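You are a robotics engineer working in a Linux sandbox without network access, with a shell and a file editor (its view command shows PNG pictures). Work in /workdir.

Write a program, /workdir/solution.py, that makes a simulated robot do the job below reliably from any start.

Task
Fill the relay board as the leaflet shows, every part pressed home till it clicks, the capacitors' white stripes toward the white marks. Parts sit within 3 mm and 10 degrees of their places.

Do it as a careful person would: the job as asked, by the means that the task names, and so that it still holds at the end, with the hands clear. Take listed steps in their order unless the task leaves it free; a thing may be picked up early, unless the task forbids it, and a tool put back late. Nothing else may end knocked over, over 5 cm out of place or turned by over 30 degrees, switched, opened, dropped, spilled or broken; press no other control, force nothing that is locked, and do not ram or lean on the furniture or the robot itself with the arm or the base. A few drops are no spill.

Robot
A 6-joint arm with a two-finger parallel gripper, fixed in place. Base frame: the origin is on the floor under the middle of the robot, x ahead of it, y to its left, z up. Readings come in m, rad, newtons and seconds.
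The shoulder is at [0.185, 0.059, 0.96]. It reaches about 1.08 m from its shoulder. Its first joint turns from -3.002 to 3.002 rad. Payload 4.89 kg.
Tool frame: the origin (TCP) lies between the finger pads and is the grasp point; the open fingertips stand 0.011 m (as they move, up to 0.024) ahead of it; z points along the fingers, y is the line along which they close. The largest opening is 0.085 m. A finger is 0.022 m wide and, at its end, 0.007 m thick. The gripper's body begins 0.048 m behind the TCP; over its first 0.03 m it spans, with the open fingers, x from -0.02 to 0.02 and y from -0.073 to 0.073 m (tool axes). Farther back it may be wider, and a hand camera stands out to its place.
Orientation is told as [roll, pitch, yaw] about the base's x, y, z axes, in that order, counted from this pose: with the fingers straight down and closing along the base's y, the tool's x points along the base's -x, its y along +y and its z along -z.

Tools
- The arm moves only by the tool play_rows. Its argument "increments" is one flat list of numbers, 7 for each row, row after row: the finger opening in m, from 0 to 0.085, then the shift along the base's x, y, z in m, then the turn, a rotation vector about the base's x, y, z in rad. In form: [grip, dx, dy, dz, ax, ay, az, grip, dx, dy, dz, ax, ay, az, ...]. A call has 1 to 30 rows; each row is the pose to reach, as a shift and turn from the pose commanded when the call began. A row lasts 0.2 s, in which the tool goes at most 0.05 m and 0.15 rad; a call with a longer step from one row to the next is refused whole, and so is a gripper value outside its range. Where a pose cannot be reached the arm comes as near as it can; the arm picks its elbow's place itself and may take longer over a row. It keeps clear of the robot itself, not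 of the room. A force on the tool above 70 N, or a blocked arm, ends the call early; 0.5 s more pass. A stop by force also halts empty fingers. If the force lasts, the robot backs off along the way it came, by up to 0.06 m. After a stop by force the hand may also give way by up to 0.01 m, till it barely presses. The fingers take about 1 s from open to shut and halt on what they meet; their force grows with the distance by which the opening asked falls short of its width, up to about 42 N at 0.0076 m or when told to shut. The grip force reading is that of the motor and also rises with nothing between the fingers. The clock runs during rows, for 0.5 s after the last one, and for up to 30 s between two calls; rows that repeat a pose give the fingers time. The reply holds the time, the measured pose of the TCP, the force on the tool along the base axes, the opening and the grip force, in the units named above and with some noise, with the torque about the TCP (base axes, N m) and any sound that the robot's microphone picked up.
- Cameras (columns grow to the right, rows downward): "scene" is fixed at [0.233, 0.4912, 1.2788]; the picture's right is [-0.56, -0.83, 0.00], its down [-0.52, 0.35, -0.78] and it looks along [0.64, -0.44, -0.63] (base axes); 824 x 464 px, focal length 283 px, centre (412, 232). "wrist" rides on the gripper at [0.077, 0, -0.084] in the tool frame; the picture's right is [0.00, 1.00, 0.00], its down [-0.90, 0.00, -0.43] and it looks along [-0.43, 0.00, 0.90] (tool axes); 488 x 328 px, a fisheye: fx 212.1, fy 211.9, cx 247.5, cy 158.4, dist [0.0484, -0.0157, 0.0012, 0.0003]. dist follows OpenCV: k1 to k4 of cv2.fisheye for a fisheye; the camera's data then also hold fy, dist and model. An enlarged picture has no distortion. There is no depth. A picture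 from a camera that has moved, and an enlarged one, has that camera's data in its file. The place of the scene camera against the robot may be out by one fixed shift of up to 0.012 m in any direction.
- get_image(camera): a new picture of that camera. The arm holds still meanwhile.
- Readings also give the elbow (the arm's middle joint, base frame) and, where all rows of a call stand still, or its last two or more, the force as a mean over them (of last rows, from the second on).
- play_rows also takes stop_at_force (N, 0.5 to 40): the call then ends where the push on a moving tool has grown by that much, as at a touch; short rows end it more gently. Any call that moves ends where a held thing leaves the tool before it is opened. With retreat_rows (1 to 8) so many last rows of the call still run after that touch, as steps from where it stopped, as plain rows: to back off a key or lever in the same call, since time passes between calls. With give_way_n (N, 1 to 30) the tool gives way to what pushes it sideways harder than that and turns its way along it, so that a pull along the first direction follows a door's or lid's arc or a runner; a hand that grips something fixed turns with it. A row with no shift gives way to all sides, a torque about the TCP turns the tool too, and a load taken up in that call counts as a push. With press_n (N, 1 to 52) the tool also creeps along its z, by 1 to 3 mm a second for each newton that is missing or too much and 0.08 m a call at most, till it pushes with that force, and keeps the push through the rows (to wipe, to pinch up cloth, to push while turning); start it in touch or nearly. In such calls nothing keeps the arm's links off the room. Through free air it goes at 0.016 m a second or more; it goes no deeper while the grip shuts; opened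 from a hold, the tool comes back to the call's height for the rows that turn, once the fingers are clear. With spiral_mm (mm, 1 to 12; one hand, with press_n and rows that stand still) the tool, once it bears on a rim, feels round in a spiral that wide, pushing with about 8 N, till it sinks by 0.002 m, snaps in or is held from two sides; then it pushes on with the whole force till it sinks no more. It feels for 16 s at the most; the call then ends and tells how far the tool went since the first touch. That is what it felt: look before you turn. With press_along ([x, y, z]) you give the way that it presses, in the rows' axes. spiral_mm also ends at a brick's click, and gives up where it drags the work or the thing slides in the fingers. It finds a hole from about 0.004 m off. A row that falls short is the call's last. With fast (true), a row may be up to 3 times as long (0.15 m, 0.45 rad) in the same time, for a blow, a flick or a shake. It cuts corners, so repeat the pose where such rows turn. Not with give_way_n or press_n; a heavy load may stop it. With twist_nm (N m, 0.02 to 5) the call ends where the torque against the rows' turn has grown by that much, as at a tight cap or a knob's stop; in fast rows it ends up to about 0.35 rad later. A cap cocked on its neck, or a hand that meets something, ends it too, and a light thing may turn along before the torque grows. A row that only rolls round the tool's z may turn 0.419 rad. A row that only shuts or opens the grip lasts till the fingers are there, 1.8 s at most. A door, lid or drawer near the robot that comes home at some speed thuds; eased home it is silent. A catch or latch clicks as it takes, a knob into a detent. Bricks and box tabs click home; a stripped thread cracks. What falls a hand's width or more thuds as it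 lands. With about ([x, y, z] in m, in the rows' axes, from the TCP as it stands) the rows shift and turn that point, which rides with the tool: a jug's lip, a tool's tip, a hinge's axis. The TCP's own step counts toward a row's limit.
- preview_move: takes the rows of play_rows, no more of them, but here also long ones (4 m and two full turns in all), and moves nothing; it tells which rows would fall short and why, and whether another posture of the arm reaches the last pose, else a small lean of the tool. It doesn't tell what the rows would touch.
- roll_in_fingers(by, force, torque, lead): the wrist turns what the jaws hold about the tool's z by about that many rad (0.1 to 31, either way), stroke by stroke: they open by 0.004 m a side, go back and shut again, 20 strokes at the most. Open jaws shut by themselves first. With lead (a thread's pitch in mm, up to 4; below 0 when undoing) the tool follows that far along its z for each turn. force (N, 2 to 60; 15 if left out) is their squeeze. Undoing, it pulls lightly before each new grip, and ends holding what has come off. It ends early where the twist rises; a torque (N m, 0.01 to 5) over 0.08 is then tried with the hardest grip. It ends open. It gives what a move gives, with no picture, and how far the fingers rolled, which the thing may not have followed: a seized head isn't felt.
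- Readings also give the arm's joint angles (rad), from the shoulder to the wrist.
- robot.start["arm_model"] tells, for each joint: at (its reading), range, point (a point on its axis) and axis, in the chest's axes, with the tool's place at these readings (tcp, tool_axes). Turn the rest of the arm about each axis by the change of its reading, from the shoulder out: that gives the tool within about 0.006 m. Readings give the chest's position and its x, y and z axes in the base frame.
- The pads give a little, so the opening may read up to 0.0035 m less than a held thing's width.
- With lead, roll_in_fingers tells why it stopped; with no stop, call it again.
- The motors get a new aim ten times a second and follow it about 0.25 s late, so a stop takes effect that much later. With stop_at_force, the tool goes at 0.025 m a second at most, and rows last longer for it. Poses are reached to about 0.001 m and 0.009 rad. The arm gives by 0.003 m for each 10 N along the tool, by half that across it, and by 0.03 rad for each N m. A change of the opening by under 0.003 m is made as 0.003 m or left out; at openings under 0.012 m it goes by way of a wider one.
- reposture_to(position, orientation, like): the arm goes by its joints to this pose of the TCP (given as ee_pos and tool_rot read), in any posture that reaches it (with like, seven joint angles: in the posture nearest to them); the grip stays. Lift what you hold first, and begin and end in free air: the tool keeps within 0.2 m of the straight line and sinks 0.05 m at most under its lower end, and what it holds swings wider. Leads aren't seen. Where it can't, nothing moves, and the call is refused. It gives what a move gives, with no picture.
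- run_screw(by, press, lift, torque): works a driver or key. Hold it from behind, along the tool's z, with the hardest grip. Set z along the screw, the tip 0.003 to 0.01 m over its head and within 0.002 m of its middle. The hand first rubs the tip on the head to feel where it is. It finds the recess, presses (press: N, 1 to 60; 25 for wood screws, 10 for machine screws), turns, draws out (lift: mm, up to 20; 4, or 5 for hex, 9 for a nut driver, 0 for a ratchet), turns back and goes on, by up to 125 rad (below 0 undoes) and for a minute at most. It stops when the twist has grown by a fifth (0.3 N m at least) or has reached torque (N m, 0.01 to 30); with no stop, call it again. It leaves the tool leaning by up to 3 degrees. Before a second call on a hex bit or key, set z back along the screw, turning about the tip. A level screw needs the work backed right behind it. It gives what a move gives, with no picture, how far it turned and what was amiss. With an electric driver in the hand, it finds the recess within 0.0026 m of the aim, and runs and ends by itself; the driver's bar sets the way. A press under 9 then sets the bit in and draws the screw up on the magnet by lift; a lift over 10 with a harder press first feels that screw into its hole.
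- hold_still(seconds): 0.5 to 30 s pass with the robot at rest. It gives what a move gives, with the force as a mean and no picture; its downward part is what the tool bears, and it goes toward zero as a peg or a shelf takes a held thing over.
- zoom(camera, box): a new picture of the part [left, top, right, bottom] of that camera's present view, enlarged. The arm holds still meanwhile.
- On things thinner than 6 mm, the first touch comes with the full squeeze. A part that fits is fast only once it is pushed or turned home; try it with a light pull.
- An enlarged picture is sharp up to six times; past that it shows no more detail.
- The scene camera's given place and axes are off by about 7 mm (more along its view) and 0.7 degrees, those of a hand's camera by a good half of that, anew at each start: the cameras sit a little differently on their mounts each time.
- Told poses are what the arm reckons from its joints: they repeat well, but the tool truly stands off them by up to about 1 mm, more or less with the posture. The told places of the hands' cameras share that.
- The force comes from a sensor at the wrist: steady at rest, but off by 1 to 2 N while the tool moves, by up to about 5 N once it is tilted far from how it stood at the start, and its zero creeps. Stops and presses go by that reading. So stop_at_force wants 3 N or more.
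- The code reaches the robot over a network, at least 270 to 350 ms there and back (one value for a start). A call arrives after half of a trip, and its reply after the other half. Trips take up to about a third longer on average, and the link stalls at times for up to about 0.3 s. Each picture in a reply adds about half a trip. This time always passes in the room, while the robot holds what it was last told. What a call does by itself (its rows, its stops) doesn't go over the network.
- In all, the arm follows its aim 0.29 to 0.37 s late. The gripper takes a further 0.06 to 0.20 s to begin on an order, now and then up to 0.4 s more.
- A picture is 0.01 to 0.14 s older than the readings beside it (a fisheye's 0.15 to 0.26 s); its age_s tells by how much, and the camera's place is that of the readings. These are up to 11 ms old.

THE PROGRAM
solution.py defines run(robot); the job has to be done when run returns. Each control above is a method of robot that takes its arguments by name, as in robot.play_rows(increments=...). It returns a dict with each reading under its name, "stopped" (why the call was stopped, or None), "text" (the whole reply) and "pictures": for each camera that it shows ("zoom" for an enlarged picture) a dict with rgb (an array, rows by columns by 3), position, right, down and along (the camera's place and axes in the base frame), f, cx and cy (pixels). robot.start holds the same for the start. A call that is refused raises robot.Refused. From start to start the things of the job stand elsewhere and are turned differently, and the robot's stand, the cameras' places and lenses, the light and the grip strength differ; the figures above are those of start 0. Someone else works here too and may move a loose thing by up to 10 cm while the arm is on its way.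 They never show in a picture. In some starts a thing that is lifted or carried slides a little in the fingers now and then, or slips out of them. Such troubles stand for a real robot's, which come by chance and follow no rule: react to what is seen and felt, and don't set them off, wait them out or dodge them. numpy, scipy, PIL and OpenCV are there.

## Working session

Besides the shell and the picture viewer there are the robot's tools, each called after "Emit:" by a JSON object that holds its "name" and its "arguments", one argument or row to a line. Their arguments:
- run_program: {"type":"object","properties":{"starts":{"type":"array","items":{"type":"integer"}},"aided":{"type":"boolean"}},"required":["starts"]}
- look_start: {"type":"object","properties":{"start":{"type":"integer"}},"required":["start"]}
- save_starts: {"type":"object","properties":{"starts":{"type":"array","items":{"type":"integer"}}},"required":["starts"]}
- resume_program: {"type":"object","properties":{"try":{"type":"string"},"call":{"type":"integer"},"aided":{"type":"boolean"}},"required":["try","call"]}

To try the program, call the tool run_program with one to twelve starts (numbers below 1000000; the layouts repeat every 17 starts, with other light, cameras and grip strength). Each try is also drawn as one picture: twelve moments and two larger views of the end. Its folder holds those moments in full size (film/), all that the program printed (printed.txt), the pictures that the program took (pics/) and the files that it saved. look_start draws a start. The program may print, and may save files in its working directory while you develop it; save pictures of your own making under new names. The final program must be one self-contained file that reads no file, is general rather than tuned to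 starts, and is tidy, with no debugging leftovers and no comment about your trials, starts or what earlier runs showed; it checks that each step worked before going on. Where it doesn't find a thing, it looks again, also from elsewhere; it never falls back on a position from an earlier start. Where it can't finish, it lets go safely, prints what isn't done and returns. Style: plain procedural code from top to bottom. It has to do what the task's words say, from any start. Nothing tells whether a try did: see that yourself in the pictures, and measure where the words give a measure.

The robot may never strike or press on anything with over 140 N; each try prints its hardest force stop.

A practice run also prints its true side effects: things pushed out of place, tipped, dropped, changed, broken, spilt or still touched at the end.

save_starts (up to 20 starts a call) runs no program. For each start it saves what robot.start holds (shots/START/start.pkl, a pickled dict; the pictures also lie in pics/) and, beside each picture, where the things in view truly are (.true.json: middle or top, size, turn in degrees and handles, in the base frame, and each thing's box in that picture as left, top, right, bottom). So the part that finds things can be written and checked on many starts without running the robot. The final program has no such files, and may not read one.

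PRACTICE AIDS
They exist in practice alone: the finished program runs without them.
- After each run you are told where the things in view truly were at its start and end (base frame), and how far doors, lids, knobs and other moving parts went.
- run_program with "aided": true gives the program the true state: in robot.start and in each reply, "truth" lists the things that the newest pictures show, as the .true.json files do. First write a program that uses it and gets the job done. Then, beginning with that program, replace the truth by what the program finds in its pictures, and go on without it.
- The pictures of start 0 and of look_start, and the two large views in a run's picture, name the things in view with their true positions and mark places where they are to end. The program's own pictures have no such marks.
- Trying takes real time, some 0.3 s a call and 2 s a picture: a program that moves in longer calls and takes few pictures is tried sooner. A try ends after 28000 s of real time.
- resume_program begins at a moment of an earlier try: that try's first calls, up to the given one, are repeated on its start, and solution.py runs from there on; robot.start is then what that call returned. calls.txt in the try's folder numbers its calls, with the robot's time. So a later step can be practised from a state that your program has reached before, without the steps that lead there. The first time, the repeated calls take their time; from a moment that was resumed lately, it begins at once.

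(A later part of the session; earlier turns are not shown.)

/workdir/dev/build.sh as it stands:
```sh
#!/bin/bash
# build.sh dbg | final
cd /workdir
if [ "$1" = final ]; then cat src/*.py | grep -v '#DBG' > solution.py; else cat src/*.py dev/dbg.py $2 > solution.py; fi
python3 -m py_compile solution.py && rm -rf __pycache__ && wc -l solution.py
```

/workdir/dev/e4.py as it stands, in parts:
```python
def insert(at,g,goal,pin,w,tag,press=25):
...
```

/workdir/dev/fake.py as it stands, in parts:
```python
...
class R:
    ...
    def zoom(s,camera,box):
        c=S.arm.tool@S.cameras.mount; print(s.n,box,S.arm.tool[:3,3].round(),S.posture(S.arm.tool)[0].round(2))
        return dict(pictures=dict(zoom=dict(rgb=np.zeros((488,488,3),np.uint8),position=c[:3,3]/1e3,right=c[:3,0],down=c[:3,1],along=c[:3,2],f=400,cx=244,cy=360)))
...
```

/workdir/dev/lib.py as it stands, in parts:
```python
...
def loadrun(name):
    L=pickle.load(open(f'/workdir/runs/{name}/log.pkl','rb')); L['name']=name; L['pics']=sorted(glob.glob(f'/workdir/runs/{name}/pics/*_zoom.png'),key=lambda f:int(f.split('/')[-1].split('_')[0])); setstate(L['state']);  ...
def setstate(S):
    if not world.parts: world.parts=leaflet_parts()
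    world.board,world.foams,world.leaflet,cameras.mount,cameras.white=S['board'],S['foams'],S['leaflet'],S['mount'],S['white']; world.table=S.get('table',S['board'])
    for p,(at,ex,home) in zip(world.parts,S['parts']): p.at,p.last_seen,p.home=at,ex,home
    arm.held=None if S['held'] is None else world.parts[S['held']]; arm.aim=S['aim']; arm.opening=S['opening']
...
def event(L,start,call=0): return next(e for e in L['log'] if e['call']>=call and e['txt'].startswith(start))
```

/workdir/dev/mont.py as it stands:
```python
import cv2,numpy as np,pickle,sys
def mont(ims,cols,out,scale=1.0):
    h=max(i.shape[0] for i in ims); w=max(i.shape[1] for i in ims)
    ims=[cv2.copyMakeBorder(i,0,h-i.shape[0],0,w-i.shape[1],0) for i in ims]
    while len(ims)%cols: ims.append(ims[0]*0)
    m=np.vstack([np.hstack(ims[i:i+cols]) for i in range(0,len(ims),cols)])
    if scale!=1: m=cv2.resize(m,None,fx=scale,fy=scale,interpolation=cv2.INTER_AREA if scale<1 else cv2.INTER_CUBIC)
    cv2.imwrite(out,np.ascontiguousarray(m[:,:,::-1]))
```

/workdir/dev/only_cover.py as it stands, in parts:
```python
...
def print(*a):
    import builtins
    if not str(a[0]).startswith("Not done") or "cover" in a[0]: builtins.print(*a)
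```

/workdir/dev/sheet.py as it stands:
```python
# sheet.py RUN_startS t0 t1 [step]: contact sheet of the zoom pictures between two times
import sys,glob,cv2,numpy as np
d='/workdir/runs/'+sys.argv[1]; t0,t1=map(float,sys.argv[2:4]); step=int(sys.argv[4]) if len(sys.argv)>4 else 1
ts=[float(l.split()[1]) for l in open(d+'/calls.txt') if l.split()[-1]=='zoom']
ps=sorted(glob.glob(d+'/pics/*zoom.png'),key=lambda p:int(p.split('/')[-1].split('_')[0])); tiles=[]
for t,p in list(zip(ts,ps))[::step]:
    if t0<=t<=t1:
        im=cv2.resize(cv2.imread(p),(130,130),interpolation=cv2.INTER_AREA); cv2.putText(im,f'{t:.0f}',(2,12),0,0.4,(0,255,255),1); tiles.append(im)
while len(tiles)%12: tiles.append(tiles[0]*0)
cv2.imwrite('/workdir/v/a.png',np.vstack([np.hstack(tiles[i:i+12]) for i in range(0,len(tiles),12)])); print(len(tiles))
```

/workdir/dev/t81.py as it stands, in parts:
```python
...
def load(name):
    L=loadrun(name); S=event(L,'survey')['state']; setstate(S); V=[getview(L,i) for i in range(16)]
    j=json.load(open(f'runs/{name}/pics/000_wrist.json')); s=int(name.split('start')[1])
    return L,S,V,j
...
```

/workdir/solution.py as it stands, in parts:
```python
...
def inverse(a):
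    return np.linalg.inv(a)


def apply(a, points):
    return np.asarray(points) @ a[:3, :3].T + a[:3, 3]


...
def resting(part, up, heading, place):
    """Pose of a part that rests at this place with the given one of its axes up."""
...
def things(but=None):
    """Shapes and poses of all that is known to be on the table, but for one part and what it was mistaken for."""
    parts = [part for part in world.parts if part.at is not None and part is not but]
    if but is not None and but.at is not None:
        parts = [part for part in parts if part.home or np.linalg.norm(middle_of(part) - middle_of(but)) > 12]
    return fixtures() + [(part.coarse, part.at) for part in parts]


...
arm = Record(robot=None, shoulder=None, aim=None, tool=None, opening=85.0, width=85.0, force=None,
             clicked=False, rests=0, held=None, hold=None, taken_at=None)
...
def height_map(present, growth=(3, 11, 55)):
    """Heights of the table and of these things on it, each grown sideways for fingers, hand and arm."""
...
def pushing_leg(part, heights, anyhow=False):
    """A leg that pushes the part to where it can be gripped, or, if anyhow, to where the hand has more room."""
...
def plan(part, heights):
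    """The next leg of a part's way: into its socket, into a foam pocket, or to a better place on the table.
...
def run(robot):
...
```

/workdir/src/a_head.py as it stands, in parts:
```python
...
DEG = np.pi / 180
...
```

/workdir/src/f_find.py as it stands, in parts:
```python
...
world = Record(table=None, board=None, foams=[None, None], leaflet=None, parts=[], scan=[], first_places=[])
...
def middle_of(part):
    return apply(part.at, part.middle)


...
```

Emit:
{"name": "run_program", "arguments": {
  "starts": [7004,7005,7008,7009,7010,7011,7016,7020]
}}

```text
start 7004: the program ran to its end; ended at 2804 s after 883 calls; force stops 0; side effects: none; picture: runs/039_start7004/film.png
truly, at the start (base frame, m): orange relay middle [0.572, 0.374, 0.751], turned 124.0 degrees; blue relay middle [0.76, 0.286, 0.751], turned 132.0 degrees; blue relay middle [0.714, 0.492, 0.751], turned -43.0 degrees; orange relay middle [0.777, 0.162, 0.754], turned 0.0 degrees; cream timer module middle [0.762, -0.366, 0.748], turned -153.0 degrees; yellow fuse middle [0.621, 0.442, 0.744], turned 110.0 degrees; green fuse middle [0.896, 0.286, 0.744], turned 54.0 degrees; red fuse middle [0.502, 0.46, 0.744], turned 15.0 degrees; blue fuse middle [0.798, 0.236, 0.744], turned 46.0 degrees; clear fuse cover middle [0.531, 0.268, 0.758], turned -98.0 degrees; purple capacitor middle [0.659, -0.402, 0.752], turned -127.0 degrees; purple capacitor middle [0.788, -0.061, 0.752], turned -105.0 degrees; two-way terminal plug middle [0.876, -0.22, 0.747], turned 64.0 degrees; three-way terminal plug middle [0.531, -0.156, 0.747], turned -3.0 degrees; four-way terminal plug middle [0.829, -0.279, 0.747], turned -116.0 degrees; gold heat sink middle [0.797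, -0.005, 0.751], turned -4.0 degrees
truly, at the end (base frame, m): orange relay middle [0.718, 0.147, 0.779], turned -90.0 degrees; blue relay middle [0.718, 0.101, 0.779], turned -90.0 degrees; blue relay middle [0.718, 0.055, 0.779], turned -90.0 degrees; orange relay middle [0.718, 0.009, 0.779], turned -90.0 degrees; cream timer module middle [0.718, -0.068, 0.78], turned -90.0 degrees; yellow fuse middle [0.65, 0.141, 0.773], turned -90.0 degrees; green fuse middle [0.65, 0.119, 0.773], turned -90.0 degrees; red fuse middle [0.65, 0.097, 0.773], turned -90.0 degrees; blue fuse middle [0.65, 0.075, 0.773], turned -90.0 degrees; clear fuse cover middle [0.65, 0.108, 0.778], turned 90.0 degrees; purple capacitor middle [0.65, 0.018, 0.78], turned -90.0 degrees; purple capacitor middle [0.65, -0.032, 0.78], turned -90.0 degrees; two-way terminal plug middle [0.585, 0.148, 0.771], turned -90.0 degrees; three-way terminal plug middle [0.584, 0.098, 0.77], turned -90.0 degrees; four-way terminal plug middle [0.584, 0.038, 0.77], turned -90.0 degrees; gold heat sink middle [0.65, -0.087, 0.775], turned -90.0 degrees
Not done: the red knob isn't in its socket (there is no room for a grip).

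start 7005: the program ran to its end; ended at 1272 s after 432 calls; force stops 0; side effects: none; picture: runs/039_start7005/film.png
truly, at the start (base frame, m): orange relay middle [0.781, 0.39, 0.751], turned -90.0 degrees; blue relay middle [0.529, 0.196, 0.753], turned 122.0 degrees; blue relay middle [0.837, 0.281, 0.751], turned -3.0 degrees; orange relay middle [0.747, 0.435, 0.751], turned -45.0 degrees; cream timer module middle [0.831, -0.416, 0.748], turned 21.0 degrees; yellow fuse middle [0.604, 0.492, 0.744], turned -17.0 degrees; green fuse middle [0.495, 0.251, 0.744], turned -154.0 degrees; red fuse middle [0.493, 0.356, 0.744], turned -17.0 degrees; blue fuse middle [0.559, 0.357, 0.744], turned -44.0 degrees; clear fuse cover middle [0.775, 0.267, 0.758], turned 86.0 degrees; purple capacitor middle [0.547, -0.17, 0.752], turned 25.0 degrees; purple capacitor middle [0.563, -0.253, 0.752], turned -112.0 degrees; two-way terminal plug middle [0.768, -0.11, 0.749], turned -88.0 degrees; three-way terminal plug middle [0.549, -0.32, 0.747], turned -38.0 degrees; four-way terminal plug middle [0.827, -0.26, 0.747], turned -22.0 degrees; gold heat sink middle [0.761, -0.267, 0.751], turned 152.0 degrees
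truly, at the end (base frame, m): orange relay middle [0.718, 0.008, 0.779], turned -90.0 degrees; blue relay middle [0.718, 0.054, 0.779], turned -90.0 degrees; blue relay middle [0.718, 0.1, 0.779], turned -90.0 degrees; orange relay middle [0.718, 0.146, 0.779], turned -90.0 degrees; cream timer module middle [0.718, -0.068, 0.78], turned -90.0 degrees; yellow fuse middle [0.65, 0.141, 0.773], turned -90.0 degrees; green fuse middle [0.65, 0.119, 0.773], turned -90.0 degrees; red fuse middle [0.65, 0.097, 0.773], turned -90.0 degrees; blue fuse middle [0.65, 0.075, 0.773], turned -90.0 degrees; clear fuse cover middle [0.65, 0.108, 0.778], turned -90.0 degrees; purple capacitor middle [0.65, 0.018, 0.78], turned -90.0 degrees; purple capacitor middle [0.65, -0.033, 0.78], turned -90.0 degrees; two-way terminal plug middle [0.584, 0.148, 0.77], turned -90.0 degrees; three-way terminal plug middle [0.584, 0.098, 0.77], turned -90.0 degrees; four-way terminal plug middle [0.584, 0.038, 0.77], turned -90.0 degrees; gold heat sink middle [0.65, -0.087, 0.775], turned -90.0 degrees

start 7008: the program ran to its end; ended at 1543 s after 538 calls; force stops 0; side effects: none; picture: runs/039_start7008/film.png
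truly, at the start (base frame, m): orange relay middle [0.852, 0.279, 0.751], turned -47.0 degrees; blue relay middle [0.872, 0.222, 0.754], turned 0.0 degrees; blue relay middle [0.682, 0.264, 0.751], turned -70.0 degrees; orange relay middle [0.747, 0.248, 0.754], turned 90.0 degrees; cream timer module middle [0.762, -0.365, 0.748], turned -144.0 degrees; yellow fuse middle [0.945, 0.402, 0.744], turned 43.0 degrees; green fuse middle [0.652, 0.383, 0.744], turned -73.0 degrees; red fuse middle [0.885, 0.479, 0.744], turned 11.0 degrees; blue fuse middle [0.648, 0.479, 0.744], turned -44.0 degrees; clear fuse cover middle [0.971, 0.334, 0.758], turned -176.0 degrees; purple capacitor middle [0.681, -0.263, 0.752], turned 177.0 degrees; purple capacitor middle [0.87, -0.14, 0.752], turned -30.0 degrees; two-way terminal plug middle [0.625, -0.113, 0.747], turned 77.0 degrees; three-way terminal plug middle [0.646, -0.182, 0.747], turned -117.0 degrees; four-way terminal plug middle [0.677, -0.331, 0.747], turned 152.0 degrees; gold heat sink middle [1.003, -0.195, 0.751], turned -45.0 degrees
truly, at the end (base frame, m): orange relay middle [0.818, 0.197, 0.779], turned -90.0 degrees; blue relay middle [0.818, 0.105, 0.779], turned -90.0 degrees; blue relay middle [0.818, 0.151, 0.779], turned -90.0 degrees; orange relay middle [0.818, 0.059, 0.779], turned -90.0 degrees; cream timer module middle [0.818, -0.018, 0.78], turned -90.0 degrees; yellow fuse middle [0.75, 0.191, 0.773], turned 90.0 degrees; green fuse middle [0.75, 0.169, 0.773], turned -90.0 degrees; red fuse middle [0.75, 0.147, 0.773], turned -90.0 degrees; blue fuse middle [0.75, 0.125, 0.773], turned -90.0 degrees; clear fuse cover middle [0.75, 0.158, 0.778], turned -90.0 degrees; purple capacitor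 middle [0.75, 0.068, 0.78], turned -90.0 degrees; purple capacitor middle [0.75, 0.018, 0.78], turned -90.0 degrees; two-way terminal plug middle [0.684, 0.198, 0.77], turned 90.0 degrees; three-way terminal plug middle [0.684, 0.148, 0.77], turned -90.0 degrees; four-way terminal plug middle [0.684, 0.088, 0.771], turned 90.0 degrees; gold heat sink middle [0.75, -0.037, 0.775], turned 90.0 degrees

start 7009: the program ran to its end; ended at 1581 s after 540 calls; force stops 0; side effects: none; picture: runs/039_start7009/film.png
truly, at the start (base frame, m): orange relay middle [0.847, 0.445, 0.751], turned 167.0 degrees; blue relay middle [0.761, 0.486, 0.751], turned -169.0 degrees; blue relay middle [0.68, 0.282, 0.751], turned -92.0 degrees; orange relay middle [0.915, 0.434, 0.751], turned -65.0 degrees; cream timer module middle [0.962, -0.358, 0.748], turned -100.0 degrees; yellow fuse middle [1.035, 0.348, 0.744], turned 43.0 degrees; green fuse middle [0.874, 0.106, 0.746], turned -2.0 degrees; red fuse middle [0.644, 0.343, 0.744], turned 160.0 degrees; blue fuse middle [0.592, 0.417, 0.744], turned 4.0 degrees; clear fuse cover middle [0.88, 0.305, 0.758], turned -123.0 degrees; purple capacitor middle [0.897, -0.021, 0.752], turned 46.0 degrees; purple capacitor middle [0.887, -0.275, 0.752], turned 96.0 degrees; two-way terminal plug middle [0.629, -0.306, 0.747], turned -176.0 degrees; three-way terminal plug middle [0.699, -0.338, 0.747], turned -85.0 degrees; four-way terminal plug middle [0.836, -0.086, 0.749], turned 180.0 degrees; gold heat sink middle [0.909, -0.173, 0.751], turned 5.0 degrees
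truly, at the end (base frame, m): orange relay middle [0.818, 0.197, 0.779], turned -90.0 degrees; blue relay middle [0.818, 0.104, 0.779], turned -90.0 degrees; blue relay middle [0.818, 0.15, 0.779], turned -90.0 degrees; orange relay middle [0.818, 0.059, 0.779], turned -90.0 degrees; cream timer module middle [0.818, -0.018, 0.78], turned -90.0 degrees; yellow fuse middle [0.75, 0.191, 0.773], turned 90.0 degrees; green fuse middle [0.75, 0.169, 0.773], turned -90.0 degrees; red fuse middle [0.75, 0.147, 0.773], turned -90.0 degrees; blue fuse middle [0.75, 0.125, 0.773], turned -90.0 degrees; clear fuse cover middle [0.75, 0.158, 0.778], turned -90.0 degrees; purple capacitor middle [0.75, 0.017, 0.78], turned -90.0 degrees; purple capacitor middle [0.75, 0.068, 0.78], turned -90.0 degrees; two-way terminal plug middle [0.684, 0.198, 0.77], turned -90.0 degrees; three-way terminal plug middle [0.684, 0.148, 0.77], turned -90.0 degrees; four-way terminal plug middle [0.684, 0.088, 0.771], turned 90.0 degrees; gold heat sink middle [0.75, -0.037, 0.775], turned -90.0 degrees

start 7010: the program ran to its end; ended at 1529 s after 520 calls; force stops 0; side effects: none; picture: runs/039_start7010/film.png
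truly, at the start (base frame, m): orange relay middle [0.574, 0.489, 0.751], turned -112.0 degrees; blue relay middle [0.753, 0.456, 0.751], turned 13.0 degrees; blue relay middle [0.802, 0.383, 0.751], turned 160.0 degrees; orange relay middle [0.849, 0.385, 0.751], turned -35.0 degrees; cream timer module middle [0.778, -0.141, 0.748], turned -172.0 degrees; yellow fuse middle [0.533, 0.19, 0.748], turned 180.0 degrees; green fuse middle [0.801, 0.123, 0.744], turned 85.0 degrees; red fuse middle [0.574, 0.561, 0.744], turned 160.0 degrees; blue fuse middle [0.798, 0.244, 0.744], turned -170.0 degrees; clear fuse cover middle [0.968, 0.414, 0.758], turned 20.0 degrees; purple capacitor middle [0.495, 0.101, 0.753], turned 169.0 degrees; purple capacitor middle [0.849, -0.12, 0.752], turned -23.0 degrees; two-way terminal plug middle [0.691, -0.045, 0.747], turned 110.0 degrees; three-way terminal plug middle [0.761, -0.29, 0.747], turned 158.0 degrees; four-way terminal plug middle [0.859, -0.252, 0.747], turned 144.0 degrees; gold heat sink middle [0.799, 0.057, 0.751], turned 2.0 degrees
truly, at the end (base frame, m): orange relay middle [0.718, 0.247, 0.779], turned -90.0 degrees; blue relay middle [0.718, 0.2, 0.779], turned -90.0 degrees; blue relay middle [0.718, 0.154, 0.779], turned -90.0 degrees; orange relay middle [0.718, 0.108, 0.779], turned -90.0 degrees; cream timer module middle [0.718, 0.032, 0.78], turned -90.0 degrees; yellow fuse middle [0.65, 0.241, 0.773], turned 90.0 degrees; green fuse middle [0.65, 0.219, 0.774], turned -90.0 degrees; red fuse middle [0.65, 0.197, 0.774], turned -90.0 degrees; blue fuse middle [0.65, 0.175, 0.773], turned -90.0 degrees; clear fuse cover middle [0.65, 0.208, 0.778], turned 90.0 degrees; purple capacitor middle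 [0.65, 0.118, 0.78], turned -90.0 degrees; purple capacitor middle [0.65, 0.067, 0.78], turned -90.0 degrees; two-way terminal plug middle [0.584, 0.248, 0.77], turned -89.0 degrees; three-way terminal plug middle [0.584, 0.198, 0.77], turned -90.0 degrees; four-way terminal plug middle [0.584, 0.138, 0.77], turned -90.0 degrees; gold heat sink middle [0.65, 0.013, 0.775], turned -90.0 degrees

start 7011: the program ran to its end; ended at 1214 s after 423 calls; force stops 0; side effects: none; picture: runs/039_start7011/film.png
truly, at the start (base frame, m): orange relay middle [0.729, -0.006, 0.753], turned 0.0 degrees; blue relay middle [0.707, 0.173, 0.751], turned 119.0 degrees; blue relay middle [0.739, 0.416, 0.751], turned -118.0 degrees; orange relay middle [0.655, 0.146, 0.757], turned 135.0 degrees; cream timer module middle [0.585, -0.484, 0.748], turned 141.0 degrees; yellow fuse middle [0.743, 0.248, 0.744], turned -19.0 degrees; green fuse middle [0.751, 0.079, 0.744], turned -42.0 degrees; red fuse middle [0.433, 0.089, 0.744], turned -47.0 degrees; blue fuse middle [0.793, 0.383, 0.744], turned -26.0 degrees; clear fuse cover middle [0.477, 0.24, 0.758], turned -107.0 degrees; purple capacitor middle [0.484, -0.292, 0.752], turned 170.0 degrees; purple capacitor middle [0.799, -0.41, 0.752], turned -68.0 degrees; two-way terminal plug middle [0.779, -0.334, 0.747], turned 116.0 degrees; three-way terminal plug middle [0.534, -0.203, 0.747], turned -154.0 degrees; four-way terminal plug middle [0.701, -0.412, 0.747], turned 2.0 degrees; gold heat sink middle [0.728, -0.209, 0.751], turned 164.0 degrees
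truly, at the end (base frame, m): orange relay middle [0.668, 0.097, 0.779], turned -90.0 degrees; blue relay middle [0.668, 0.051, 0.779], turned -90.0 degrees; blue relay middle [0.668, 0.005, 0.779], turned -90.0 degrees; orange relay middle [0.668, -0.041, 0.779], turned -90.0 degrees; cream timer module middle [0.668, -0.118, 0.78], turned -90.0 degrees; yellow fuse middle [0.6, 0.091, 0.773], turned 90.0 degrees; green fuse middle [0.6, 0.069, 0.773], turned -90.0 degrees; red fuse middle [0.6, 0.047, 0.773], turned -90.0 degrees; blue fuse middle [0.6, 0.025, 0.773], turned -90.0 degrees; clear fuse cover middle [0.6, 0.058, 0.778], turned 90.0 degrees; purple capacitor middle [0.6, -0.082, 0.78], turned -90.0 degrees; purple capacitor middle [0.6, -0.032, 0.78], turned -90.0 degrees; two-way terminal plug middle [0.534, 0.098, 0.77], turned -89.0 degrees; three-way terminal plug middle [0.534, 0.048, 0.77], turned -90.0 degrees; four-way terminal plug middle [0.534, -0.012, 0.77], turned -90.0 degrees; gold heat sink middle [0.6, -0.137, 0.775], turned -90.0 degrees

start 7016: the program ran to its end; ended at 1758 s after 614 calls; force stops 0; side effects: none; picture: runs/039_start7016/film.png
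truly, at the start (base frame, m): orange relay middle [0.753, 0.471, 0.751], turned 145.0 degrees; blue relay middle [0.6, 0.301, 0.751], turned 60.0 degrees; blue relay middle [0.899, 0.095, 0.751], turned 66.0 degrees; orange relay middle [0.822, 0.455, 0.751], turned -106.0 degrees; cream timer module middle [0.792, -0.397, 0.748], turned 68.0 degrees; yellow fuse middle [0.651, 0.385, 0.744], turned -141.0 degrees; green fuse middle [0.858, 0.265, 0.744], turned 78.0 degrees; red fuse middle [0.594, 0.267, 0.744], turned 81.0 degrees; blue fuse middle [0.901, 0.156, 0.744], turned -80.0 degrees; clear fuse cover middle [0.929, 0.32, 0.758], turned -67.0 degrees; purple capacitor middle [0.621, 0.076, 0.753], turned -164.0 degrees; purple capacitor middle [0.957, -0.353, 0.752], turned 1.0 degrees; two-way terminal plug middle [0.877, -0.123, 0.747], turned -53.0 degrees; three-way terminal plug middle [0.878, -0.4, 0.747], turned 96.0 degrees; four-way terminal plug middle [0.666, -0.168, 0.747], turned 176.0 degrees; gold heat sink middle [0.894, -0.208, 0.751], turned -179.0 degrees
truly, at the end (base frame, m): orange relay middle [0.818, 0.008, 0.779], turned -90.0 degrees; blue relay middle [0.818, 0.1, 0.779], turned -90.0 degrees; blue relay middle [0.818, 0.055, 0.779], turned -90.0 degrees; orange relay middle [0.818, 0.146, 0.779], turned -90.0 degrees; cream timer module middle [0.818, -0.068, 0.78], turned -90.0 degrees; yellow fuse middle [0.75, 0.141, 0.773], turned -90.0 degrees; green fuse middle [0.75, 0.119, 0.773], turned -90.0 degrees; red fuse middle [0.75, 0.097, 0.773], turned -90.0 degrees; blue fuse middle [0.75, 0.075, 0.773], turned -90.0 degrees; clear fuse cover middle [0.75, 0.108, 0.778], turned 90.0 degrees; purple capacitor middle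 [0.75, 0.017, 0.78], turned -90.0 degrees; purple capacitor middle [0.75, -0.032, 0.78], turned -90.0 degrees; two-way terminal plug middle [0.684, 0.148, 0.771], turned 89.0 degrees; three-way terminal plug middle [0.684, 0.098, 0.77], turned 89.0 degrees; four-way terminal plug middle [0.684, 0.038, 0.771], turned 89.0 degrees; gold heat sink middle [0.75, -0.087, 0.775], turned -90.0 degrees

start 7020: the program ran to its end; ended at 1510 s after 527 calls; force stops 0; side effects: none; picture: runs/039_start7020/film.png
truly, at the start (base frame, m): orange relay middle [0.852, 0.247, 0.751], turned -155.0 degrees; blue relay middle [0.798, 0.013, 0.751], turned -3.0 degrees; blue relay middle [0.795, 0.289, 0.751], turned 126.0 degrees; orange relay middle [0.787, 0.127, 0.751], turned -31.0 degrees; cream timer module middle [0.68, -0.505, 0.748], turned -156.0 degrees; yellow fuse middle [0.484, 0.344, 0.744], turned 69.0 degrees; green fuse middle [0.675, 0.103, 0.747], turned 90.0 degrees; red fuse middle [0.553, 0.175, 0.744], turned -54.0 degrees; blue fuse middle [0.534, -0.133, 0.748], turned 180.0 degrees; clear fuse cover middle [0.712, 0.388, 0.758], turned -5.0 degrees; purple capacitor middle [0.569, -0.517, 0.752], turned 151.0 degrees; purple capacitor middle [0.661, -0.454, 0.752], turned -22.0 degrees; two-way terminal plug middle [0.543, -0.445, 0.747], turned 119.0 degrees; three-way terminal plug middle [0.807, -0.099, 0.747], turned 160.0 degrees; four-way terminal plug middle [0.806, -0.231, 0.747], turned -61.0 degrees; gold heat sink middle [0.531, -0.368, 0.751], turned 13.0 degrees
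truly, at the end (base frame, m): orange relay middle [0.718, -0.092, 0.779], turned -90.0 degrees; blue relay middle [0.718, 0.0, 0.779], turned -90.0 degrees; blue relay middle [0.718, -0.046, 0.779], turned -90.0 degrees; orange relay middle [0.718, 0.046, 0.779], turned -90.0 degrees; cream timer module middle [0.718, -0.168, 0.78], turned -90.0 degrees; yellow fuse middle [0.65, 0.041, 0.773], turned -90.0 degrees; green fuse middle [0.65, 0.019, 0.773], turned -90.0 degrees; red fuse middle [0.65, -0.003, 0.773], turned -90.0 degrees; blue fuse middle [0.65, -0.025, 0.773], turned -90.0 degrees; clear fuse cover middle [0.65, 0.008, 0.778], turned -90.0 degrees; purple capacitor middle [0.65, -0.083, 0.78], turned -90.0 degrees; purple capacitor middle [0.65, -0.133, 0.78], turned -90.0 degrees; two-way terminal plug middle [0.584, 0.048, 0.77], turned 90.0 degrees; three-way terminal plug middle [0.584, -0.002, 0.77], turned 89.0 degrees; four-way terminal plug middle [0.584, -0.062, 0.77], turned 90.0 degrees; gold heat sink middle [0.65, -0.187, 0.775], turned -89.0 degrees
```

```bash
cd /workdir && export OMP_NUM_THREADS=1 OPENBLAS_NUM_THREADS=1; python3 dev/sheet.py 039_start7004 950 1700
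```

```text
108
```

View /workdir/v/a.png

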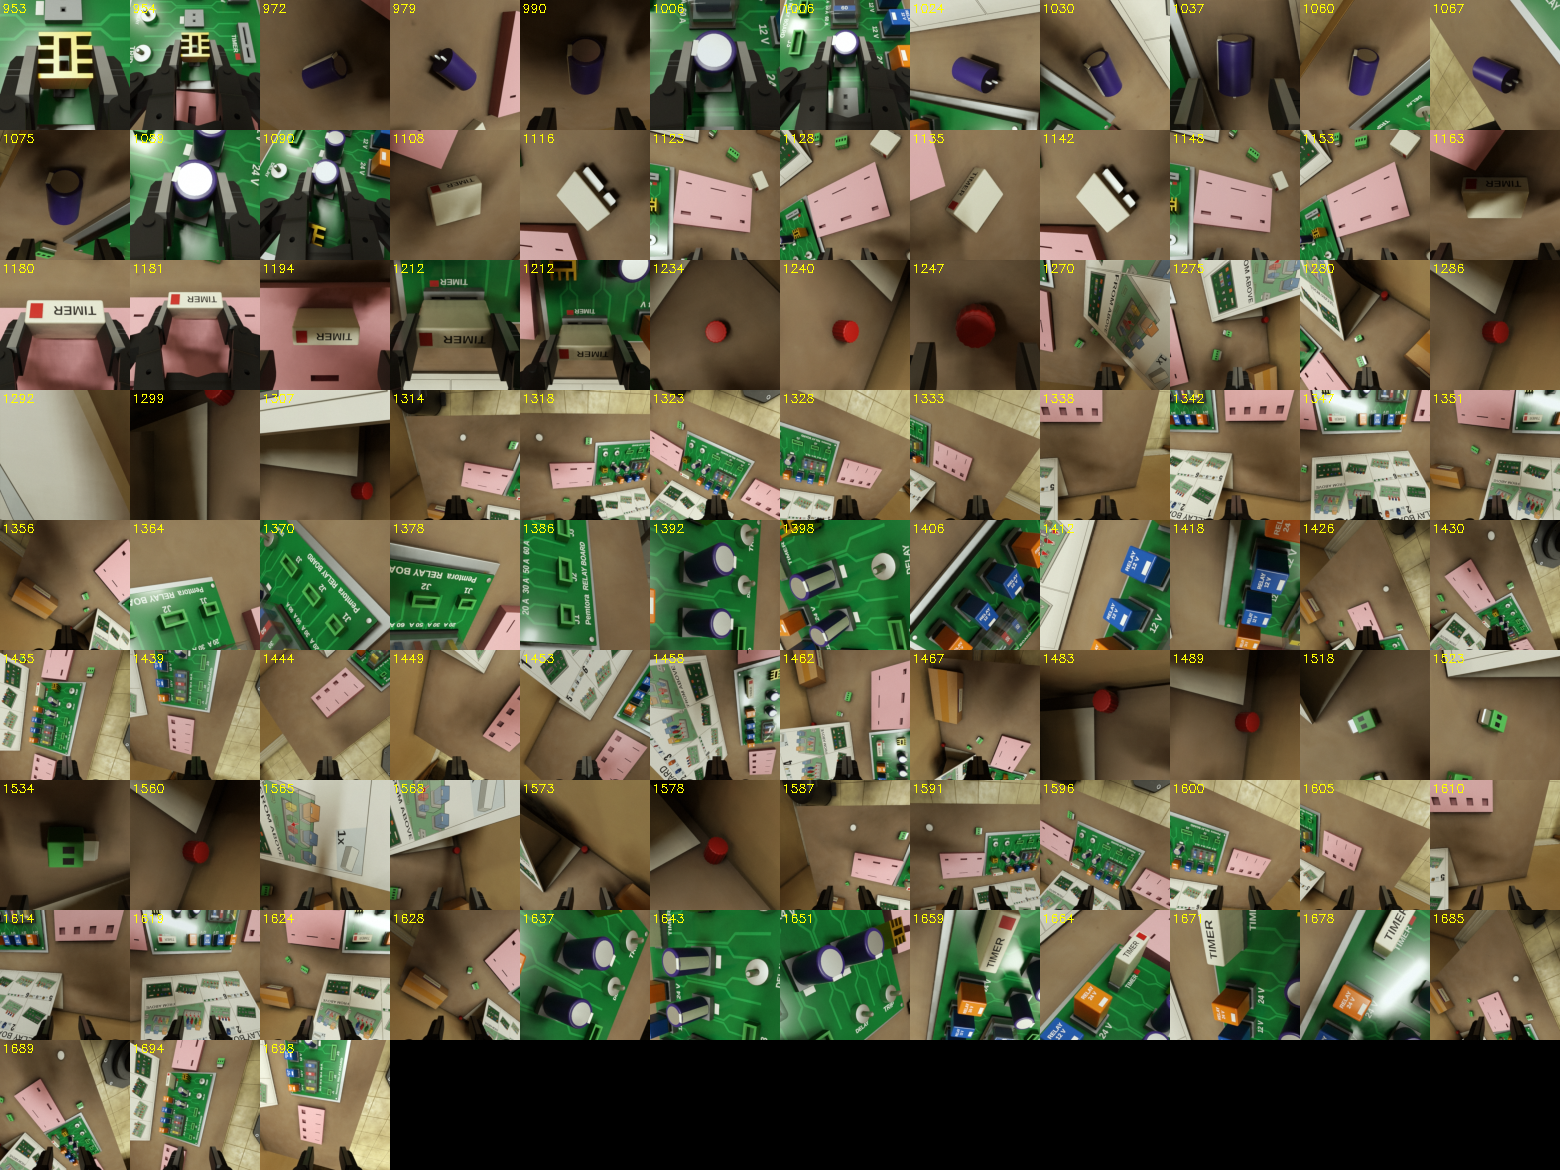

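```bash
cd /workdir && export OMP_NUM_THREADS=1 OPENBLAS_NUM_THREADS=1; python3 - <<'E'
import glob,json,numpy as np
d='runs/039_start7004'
ts=[float(l.split()[1]) for l in open(d+'/calls.txt') if l.split()[-1]=='zoom']
ps=sorted(glob.glob(d+'/pics/*zoom.json'),key=lambda p:int(p.split('/')[-1].split('_')[0]))
for t,p in zip(ts,ps):
    if 1230<t<1290 or 1480<t<1492 or 1555<t<1562:
        j=json.load(open(p)); o,a=np.array(j['position']),np.array(j['along']); print(t,o.round(3),(o+a*(0.745-o[2])/a[2]).round(3))
E
awk '$2>1245 && $2<1272' runs/039_start7004/calls.txt; python3 - <<'E'
import sys; sys.path.insert(0,'dev')
from lib import *
L=loadrun('035_start6001'); print('leaflet',world.leaflet[:3,3],np.arctan2(world.leaflet[1,0],world.leaflet[0,0])/DEG,'table',world.table[:3,3])
e=event(L,'LEG red knob'); setstate(e['state']); print(e['txt'],[ (p.name,middle_of(p)) for p in world.parts if 'knob' in p.name])
E
grep -n "WALL\b\|LEAFLET =\|def on_table\|def fixtures" -A4 src/c_*.py src/f_find.py | head -50
```

```text
1234.3 [ 0.98  -0.241  0.95 ] [ 0.936 -0.278  0.745]
1240.1 [ 0.853 -0.277  0.904] [ 1.008 -0.291  0.745]
1247.2 [ 1.008 -0.214  0.914] [ 0.984 -0.234  0.745]
1270.0 [ 0.889 -0.077  1.04 ] [ 0.934 -0.325  0.745]
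1274.7 [ 0.773 -0.217  1.042] [ 0.895 -0.304  0.745]
1279.6 [ 0.888 -0.357  1.04 ] [ 0.848 -0.278  0.745]
1286.4 [ 0.914 -0.24   0.904] [ 1.066 -0.247  0.745]
1482.7 [ 1.002 -0.295  0.929] [ 0.96  -0.199  0.745]
1489.4 [ 0.887 -0.212  0.909] [ 1.031 -0.256  0.745]
1559.7 [ 0.911 -0.234  0.904] [ 1.065 -0.247  0.745]
415 1246.9 s play_rows
416 1247.2 s zoom
417 1251.7 s play_rows
418 1253.5 s play_rows
419 1257.4 s play_rows
420 1262.5 s play_rows
421 1264.5 s play_rows
422 1269.7 s play_rows
423 1270.0 s zoom
leaflet [825.4   30.13 734.76] -89.74140513856308 table [650.54  29.71 739.97]
LEG red knob socket 15.00 False 32.50 [('red knob', array([ 975.47, -241.32,  748.72])), ('white knob', array([ 512.26, -334.48,  748.22]))]
src/c_model.py:108:WALL = shape([block("wall", 0, 495, 0, 1800, 200, 900)], 999)
src/c_model.py-109-CARTON = shape([block("paper", 480, 335, 0, 185, 120, 85)], 999)
src/c_model.py:110:LEAFLET = shape([block("paper", 0, 0, 0, 421, 1, 302)], 6)
src/c_model.py-111-FOAMS = (shape(foam([(x, *rest) for x in POCKET_PLACES for rest in ((36, 19.3, 18.55), (-36, 2.4, 25))]), 2),
src/c_model.py-112-         shape(foam([(-72.9, 36, 12.9, 2.9), (0, 36, 40.9, 2.55), (72.9, 36, 12.9, 2.9),
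src/c_model.py-113-                     (-72.9, -36, 21.6, 7.75), (0, -36, 29.3, 7.75), (72.9, -36, 14.1, 7.75)]), 2))
src/c_model.py-114-
--
src/f_find.py:123:def on_table(point, margin):
src/f_find.py-124-    x, y, _ = apply(inverse(world.table), point)
src/f_find.py-125-    return abs(x) < 600 - margin and -200 + margin < y < 385 - margin
src/f_find.py-126-
src/f_find.py-127-
--
src/f_find.py:196:def fixtures():
src/f_find.py-197-    found = [(BOARD, world.board), *zip(FOAMS, world.foams), (LEAFLET, world.leaflet), (CARTON, world.table)]
src/f_find.py-198-    return [(form, at) for form, at in found if at is not None]
src/f_find.py-199-
src/f_find.py-200-
```

```bash
cd /workdir && export OMP_NUM_THREADS=1 OPENBLAS_NUM_THREADS=1; dev/build.sh dbg >/dev/null; cp solution.py /tmp/dbg_solution.py; sed -n 1,12p dev/lib.py | cut -c1-160; dev/build.sh final; cmp solution.py runs/039_start7004/solution.py && echo same
cat > dev/t88.py <<'E'
from lib import *
G=run.__globals__; G['note']=lambda *a,**k:None
L=loadrun('035_start6001'); e=event(L,'LEG red knob'); setstate(e['state']); p=next(q for q in world.parts if q.name=='red knob'); arm.width=85
G['on_table']=lambda point,margin:(lambda x,y,_:abs(x)<600-margin and -200+margin<y<390)(*apply(inverse(world.table),point))
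for xy in [(1033,-235),(1030,-250)][int(sys.argv[1]):][:1]:
    p.at=resting(p,Z,0,np.array([*xy,740.])); p.tried=[]
    for k in range(3):
        H=height_map(things(but=p)); t0=time.time(); leg=plan(p,H) or pushing_leg(p,H,True)
        print(xy,middle_of(p),leg and (leg.kind,(leg.goal-p.at)[:3,3],leg.opening,np.arccos(-(p.at@leg.grip)[2,2])/DEG),f'{time.time()-t0:.0f}s',flush=True)
        if not leg or leg.kind!='push': break
        p.at=leg.goal
E
(timeout 150 python3 dev/t88.py 0 & timeout 150 python3 dev/t88.py 1; wait)
```

```text
import sys,glob,pickle,time,json; sys.path.insert(0,'/workdir/dev')
from mont import mont
for _f in sorted(glob.glob('/workdir/src/*.py')): exec(compile(open(_f).read(),_f,'exec'),globals())
np.set_printoptions(precision=2,suppress=True,linewidth=170)
def oldview(p,cal=np.zeros(6)):
    cam=pose(np.array(p['position'])*1e3,Rotation.from_matrix(np.array([p['right'],p['down'],p['along']]).T).as_matrix())
    tool=pose(np.array(p['ee_pos'])*1e3,Rotation.from_euler('xyz',p['tool_rot']).as_matrix()@np.diag([-1.,1,-1]))
    return Record(rgb=p['rgb'],smooth=cv2.GaussianBlur(p['rgb'].astype(np.float32),(0,0),0.8),told=cam,camera=nudged(cam,cal),f=p['f'],centre=np.array([p['cx'],
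CAL0=np.array([-3.77,-0.16,4.88,-8.89e-3,8.14e-3,0.68e-3])
def draw(view,things,crop=None,size=None,gain=True):
    im=view.rgb.astype(np.float32); k=1; o=np.zeros(2)
    if crop is not None:
2051 solution.py
same
(1030, -250) [1030.   -250.    748.75] ('socket', array([-445.49,  221.74,   25.97]), np.float64(32.5), np.float64(45.00000000000001)) 1s
(1033, -235) [1033.   -235.    748.75] None 18s
```

```bash
cd /workdir && export OMP_NUM_THREADS=1 OPENBLAS_NUM_THREADS=1; cat > dev/endwrist.py <<'E'
import sys,glob,cv2,numpy as np
tiles=[]
for run in sys.argv[1:]:
  for d in sorted(glob.glob(f'/workdir/runs/{run}_start*')):
    im=cv2.imread(d+'/film.png')[735:905,800:1120].astype(np.float32); im=cv2.resize(np.clip(im*min(2,235/np.percentile(im,97)),0,255).astype(np.uint8),(512,272),interpolation=cv2.INTER_CUBIC)
    cv2.putText(im,d.split('start')[1],(5,20),0,0.7,(255,255,255),2); tiles.append(im)
while len(tiles)%3: tiles.append(tiles[0]*0)
cv2.imwrite('/workdir/v/a.png',np.vstack([np.hstack(tiles[i:i+3]) for i in range(0,len(tiles),3)]))
E
python3 dev/endwrist.py 038 039; ls -la v/a.png
```

```text
-rw-r--r-- 1 agent agent 3012500 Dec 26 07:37 v/a.png
```

View /workdir/v/a.png

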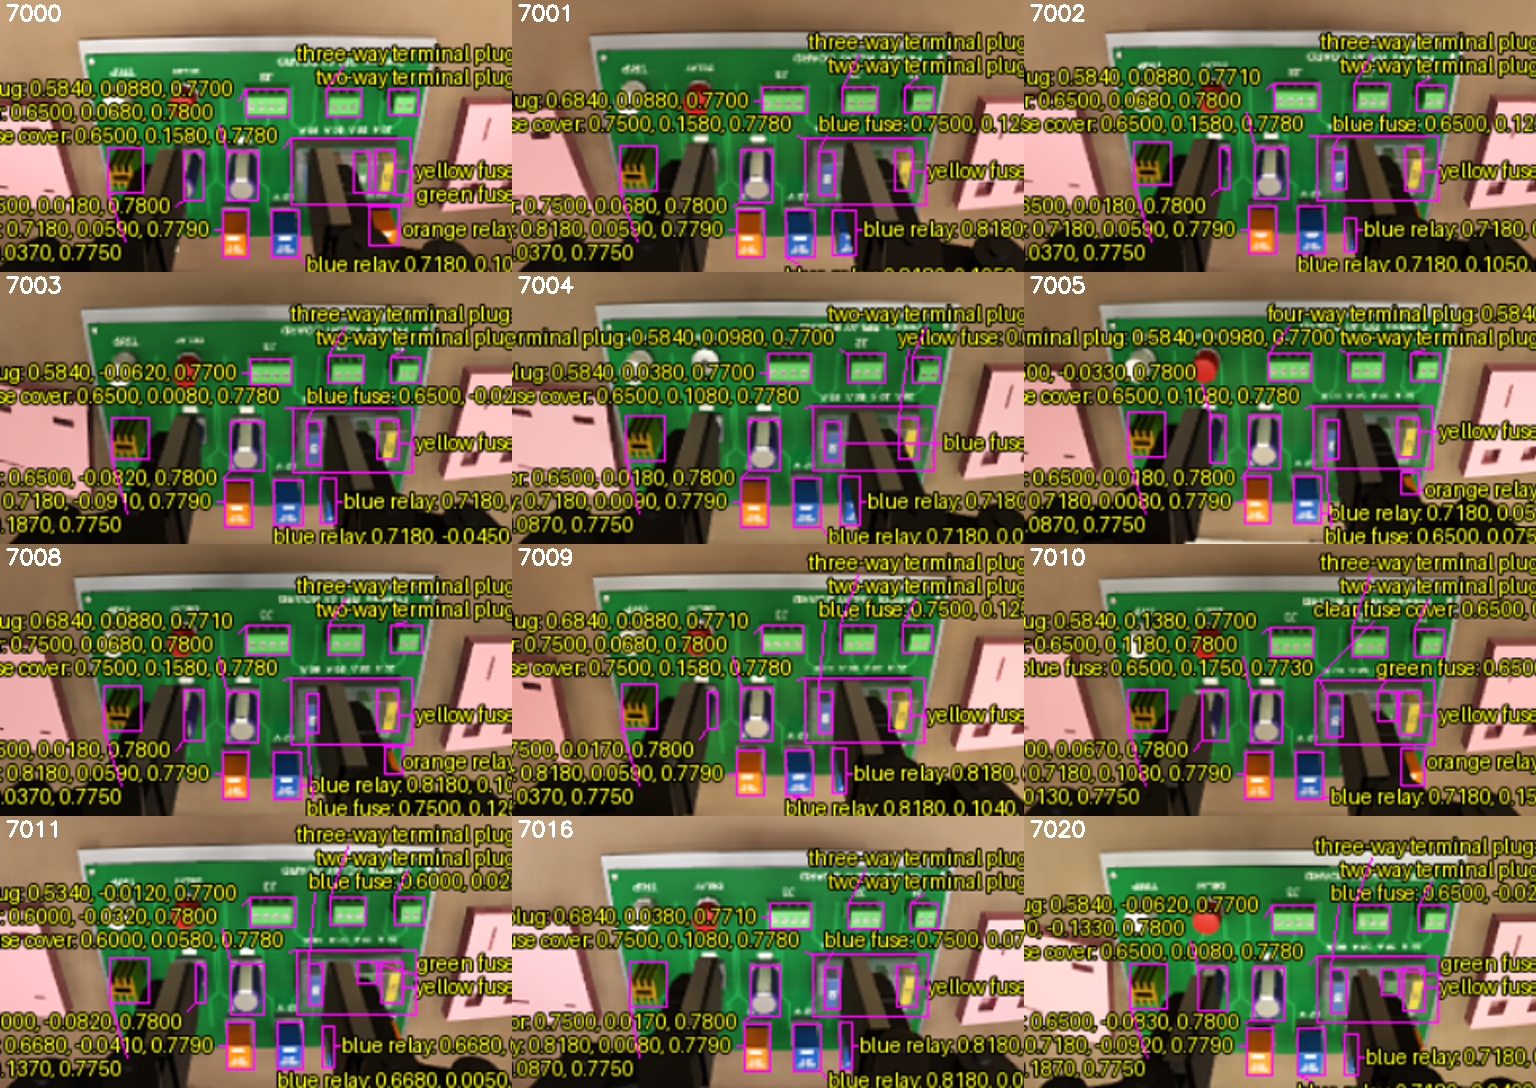

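```bash
cd /workdir && cmp solution.py runs/039_start7004/solution.py && echo "unchanged final"
```

```text
unchanged final
```

Emit:
{"name": "run_program", "arguments": {
  "starts": [7006,7007,7014]
}}

```text
start 7006: the program ran to its end; ended at 1791 s after 621 calls; force stops 0; side effects: none; picture: runs/040_start7006/film.png
truly, at the start (base frame, m): orange relay middle [0.724, 0.381, 0.751], turned 119.0 degrees; blue relay middle [0.945, 0.251, 0.751], turned 147.0 degrees; blue relay middle [0.876, 0.339, 0.751], turned 14.0 degrees; orange relay middle [0.77, 0.35, 0.751], turned -79.0 degrees; cream timer module middle [0.807, -0.502, 0.754], turned 9.0 degrees; yellow fuse middle [0.884, 0.262, 0.744], turned 104.0 degrees; green fuse middle [0.635, 0.193, 0.744], turned 85.0 degrees; red fuse middle [0.759, 0.101, 0.745], turned 90.0 degrees; blue fuse middle [0.676, 0.089, 0.749], turned 90.0 degrees; clear fuse cover middle [0.878, 0.154, 0.758], turned -76.0 degrees; purple capacitor middle [0.692, -0.261, 0.753], turned -78.0 degrees; purple capacitor middle [0.747, -0.269, 0.752], turned 77.0 degrees; two-way terminal plug middle [0.811, -0.233, 0.749], turned 176.0 degrees; three-way terminal plug middle [0.895, -0.141, 0.747], turned -158.0 degrees; four-way terminal plug middle [0.64, -0.285, 0.747], turned 158.0 degrees; gold heat sink middle [0.859, -0.28, 0.751], turned -180.0 degrees
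truly, at the end (base frame, m): orange relay middle [0.818, 0.047, 0.779], turned -90.0 degrees; blue relay middle [0.818, 0.001, 0.779], turned -90.0 degrees; blue relay middle [0.818, -0.045, 0.779], turned -90.0 degrees; orange relay middle [0.818, -0.091, 0.779], turned -90.0 degrees; cream timer module middle [0.818, -0.168, 0.78], turned -90.0 degrees; yellow fuse middle [0.75, 0.041, 0.773], turned -90.0 degrees; green fuse middle [0.75, 0.019, 0.774], turned -90.0 degrees; red fuse middle [0.75, -0.003, 0.773], turned -90.0 degrees; blue fuse middle [0.75, -0.025, 0.773], turned -90.0 degrees; clear fuse cover middle [0.75, 0.008, 0.778], turned 90.0 degrees; purple capacitor middle [0.75, -0.132, 0.78], turned -90.0 degrees; purple capacitor middle [0.75, -0.082, 0.78], turned -90.0 degrees; two-way terminal plug middle [0.684, 0.048, 0.77], turned 89.0 degrees; three-way terminal plug middle [0.684, -0.002, 0.77], turned -90.0 degrees; four-way terminal plug middle [0.684, -0.062, 0.771], turned 90.0 degrees; gold heat sink middle [0.75, -0.187, 0.775], turned -90.0 degrees

start 7007: the program ran to its end; ended at 1964 s after 638 calls; force stops 0; side effects: none; picture: runs/040_start7007/film.png
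truly, at the start (base frame, m): orange relay middle [0.472, 0.105, 0.753], turned 163.0 degrees; blue relay middle [0.663, 0.156, 0.751], turned 176.0 degrees; blue relay middle [0.524, 0.265, 0.751], turned 119.0 degrees; orange relay middle [0.548, 0.148, 0.754], turned 90.0 degrees; cream timer module middle [0.448, -0.251, 0.748], turned 77.0 degrees; yellow fuse middle [0.849, 0.232, 0.744], turned -25.0 degrees; green fuse middle [0.739, 0.126, 0.744], turned -157.0 degrees; red fuse middle [0.765, 0.251, 0.744], turned 23.0 degrees; blue fuse middle [0.445, 0.231, 0.744], turned 12.0 degrees; clear fuse cover middle [0.887, 0.322, 0.758], turned -5.0 degrees; purple capacitor middle [0.765, 0.035, 0.753], turned 179.0 degrees; purple capacitor middle [0.497, -0.441, 0.752], turned -89.0 degrees; two-way terminal plug middle [0.718, -0.413, 0.747], turned 110.0 degrees; three-way terminal plug middle [0.574, -0.429, 0.747], turned 98.0 degrees; four-way terminal plug middle [0.57, -0.185, 0.751], turned 35.0 degrees; gold heat sink middle [0.611, -0.513, 0.751], turned 1.0 degrees
truly, at the end (base frame, m): orange relay middle [0.668, -0.041, 0.779], turned -90.0 degrees; blue relay middle [0.668, 0.005, 0.779], turned -90.0 degrees; blue relay middle [0.668, 0.051, 0.779], turned -90.0 degrees; orange relay middle [0.668, 0.097, 0.779], turned -90.0 degrees; cream timer module middle [0.669, -0.118, 0.78], turned -90.0 degrees; yellow fuse middle [0.6, 0.091, 0.773], turned 90.0 degrees; green fuse middle [0.6, 0.069, 0.773], turned -90.0 degrees; red fuse middle [0.6, 0.047, 0.773], turned -90.0 degrees; blue fuse middle [0.6, 0.025, 0.773], turned -90.0 degrees; clear fuse cover middle [0.6, 0.058, 0.778], turned -90.0 degrees; purple capacitor middle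 [0.6, -0.082, 0.78], turned -90.0 degrees; purple capacitor middle [0.6, -0.032, 0.78], turned -90.0 degrees; two-way terminal plug middle [0.534, 0.098, 0.77], turned 90.0 degrees; three-way terminal plug middle [0.534, 0.048, 0.77], turned -90.0 degrees; four-way terminal plug middle [0.534, -0.012, 0.77], turned -90.0 degrees; gold heat sink middle [0.6, -0.137, 0.775], turned -90.0 degrees

start 7014: the program ran to its end; ended at 1541 s after 520 calls; force stops 0; side effects: none; picture: runs/040_start7014/film.png
truly, at the start (base frame, m): orange relay middle [0.524, 0.446, 0.751], turned 157.0 degrees; blue relay middle [0.479, 0.39, 0.751], turned 148.0 degrees; blue relay middle [0.713, 0.472, 0.751], turned 168.0 degrees; orange relay middle [0.563, 0.511, 0.751], turned -141.0 degrees; cream timer module middle [0.76, -0.365, 0.748], turned 116.0 degrees; yellow fuse middle [0.723, 0.244, 0.747], turned 0.0 degrees; green fuse middle [0.664, 0.242, 0.748], turned 90.0 degrees; red fuse middle [0.48, 0.312, 0.744], turned 50.0 degrees; blue fuse middle [0.878, 0.343, 0.744], turned 156.0 degrees; clear fuse cover middle [0.752, 0.371, 0.758], turned 177.0 degrees; purple capacitor middle [0.526, -0.165, 0.752], turned -177.0 degrees; purple capacitor middle [0.498, -0.138, 0.752], turned 77.0 degrees; two-way terminal plug middle [0.739, -0.047, 0.747], turned 172.0 degrees; three-way terminal plug middle [0.79, -0.208, 0.747], turned -22.0 degrees; four-way terminal plug middle [0.759, -0.274, 0.747], turned -73.0 degrees; gold heat sink middle [0.502, -0.312, 0.751], turned -37.0 degrees
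truly, at the end (base frame, m): orange relay middle [0.668, 0.197, 0.779], turned -90.0 degrees; blue relay middle [0.668, 0.105, 0.779], turned -90.0 degrees; blue relay middle [0.668, 0.151, 0.779], turned -90.0 degrees; orange relay middle [0.668, 0.059, 0.779], turned -90.0 degrees; cream timer module middle [0.668, -0.018, 0.78], turned -90.0 degrees; yellow fuse middle [0.6, 0.191, 0.773], turned 90.0 degrees; green fuse middle [0.6, 0.169, 0.773], turned -90.0 degrees; red fuse middle [0.6, 0.147, 0.773], turned -90.0 degrees; blue fuse middle [0.6, 0.125, 0.773], turned -90.0 degrees; clear fuse cover middle [0.6, 0.158, 0.778], turned 90.0 degrees; purple capacitor middle [0.6, 0.068, 0.78], turned -90.0 degrees; purple capacitor middle [0.6, 0.018, 0.78], turned -90.0 degrees; two-way terminal plug middle [0.534, 0.198, 0.771], turned -90.0 degrees; three-way terminal plug middle [0.534, 0.148, 0.77], turned -90.0 degrees; four-way terminal plug middle [0.534, 0.088, 0.771], turned -90.0 degrees; gold heat sink middle [0.6, -0.037, 0.775], turned -90.0 degrees
```

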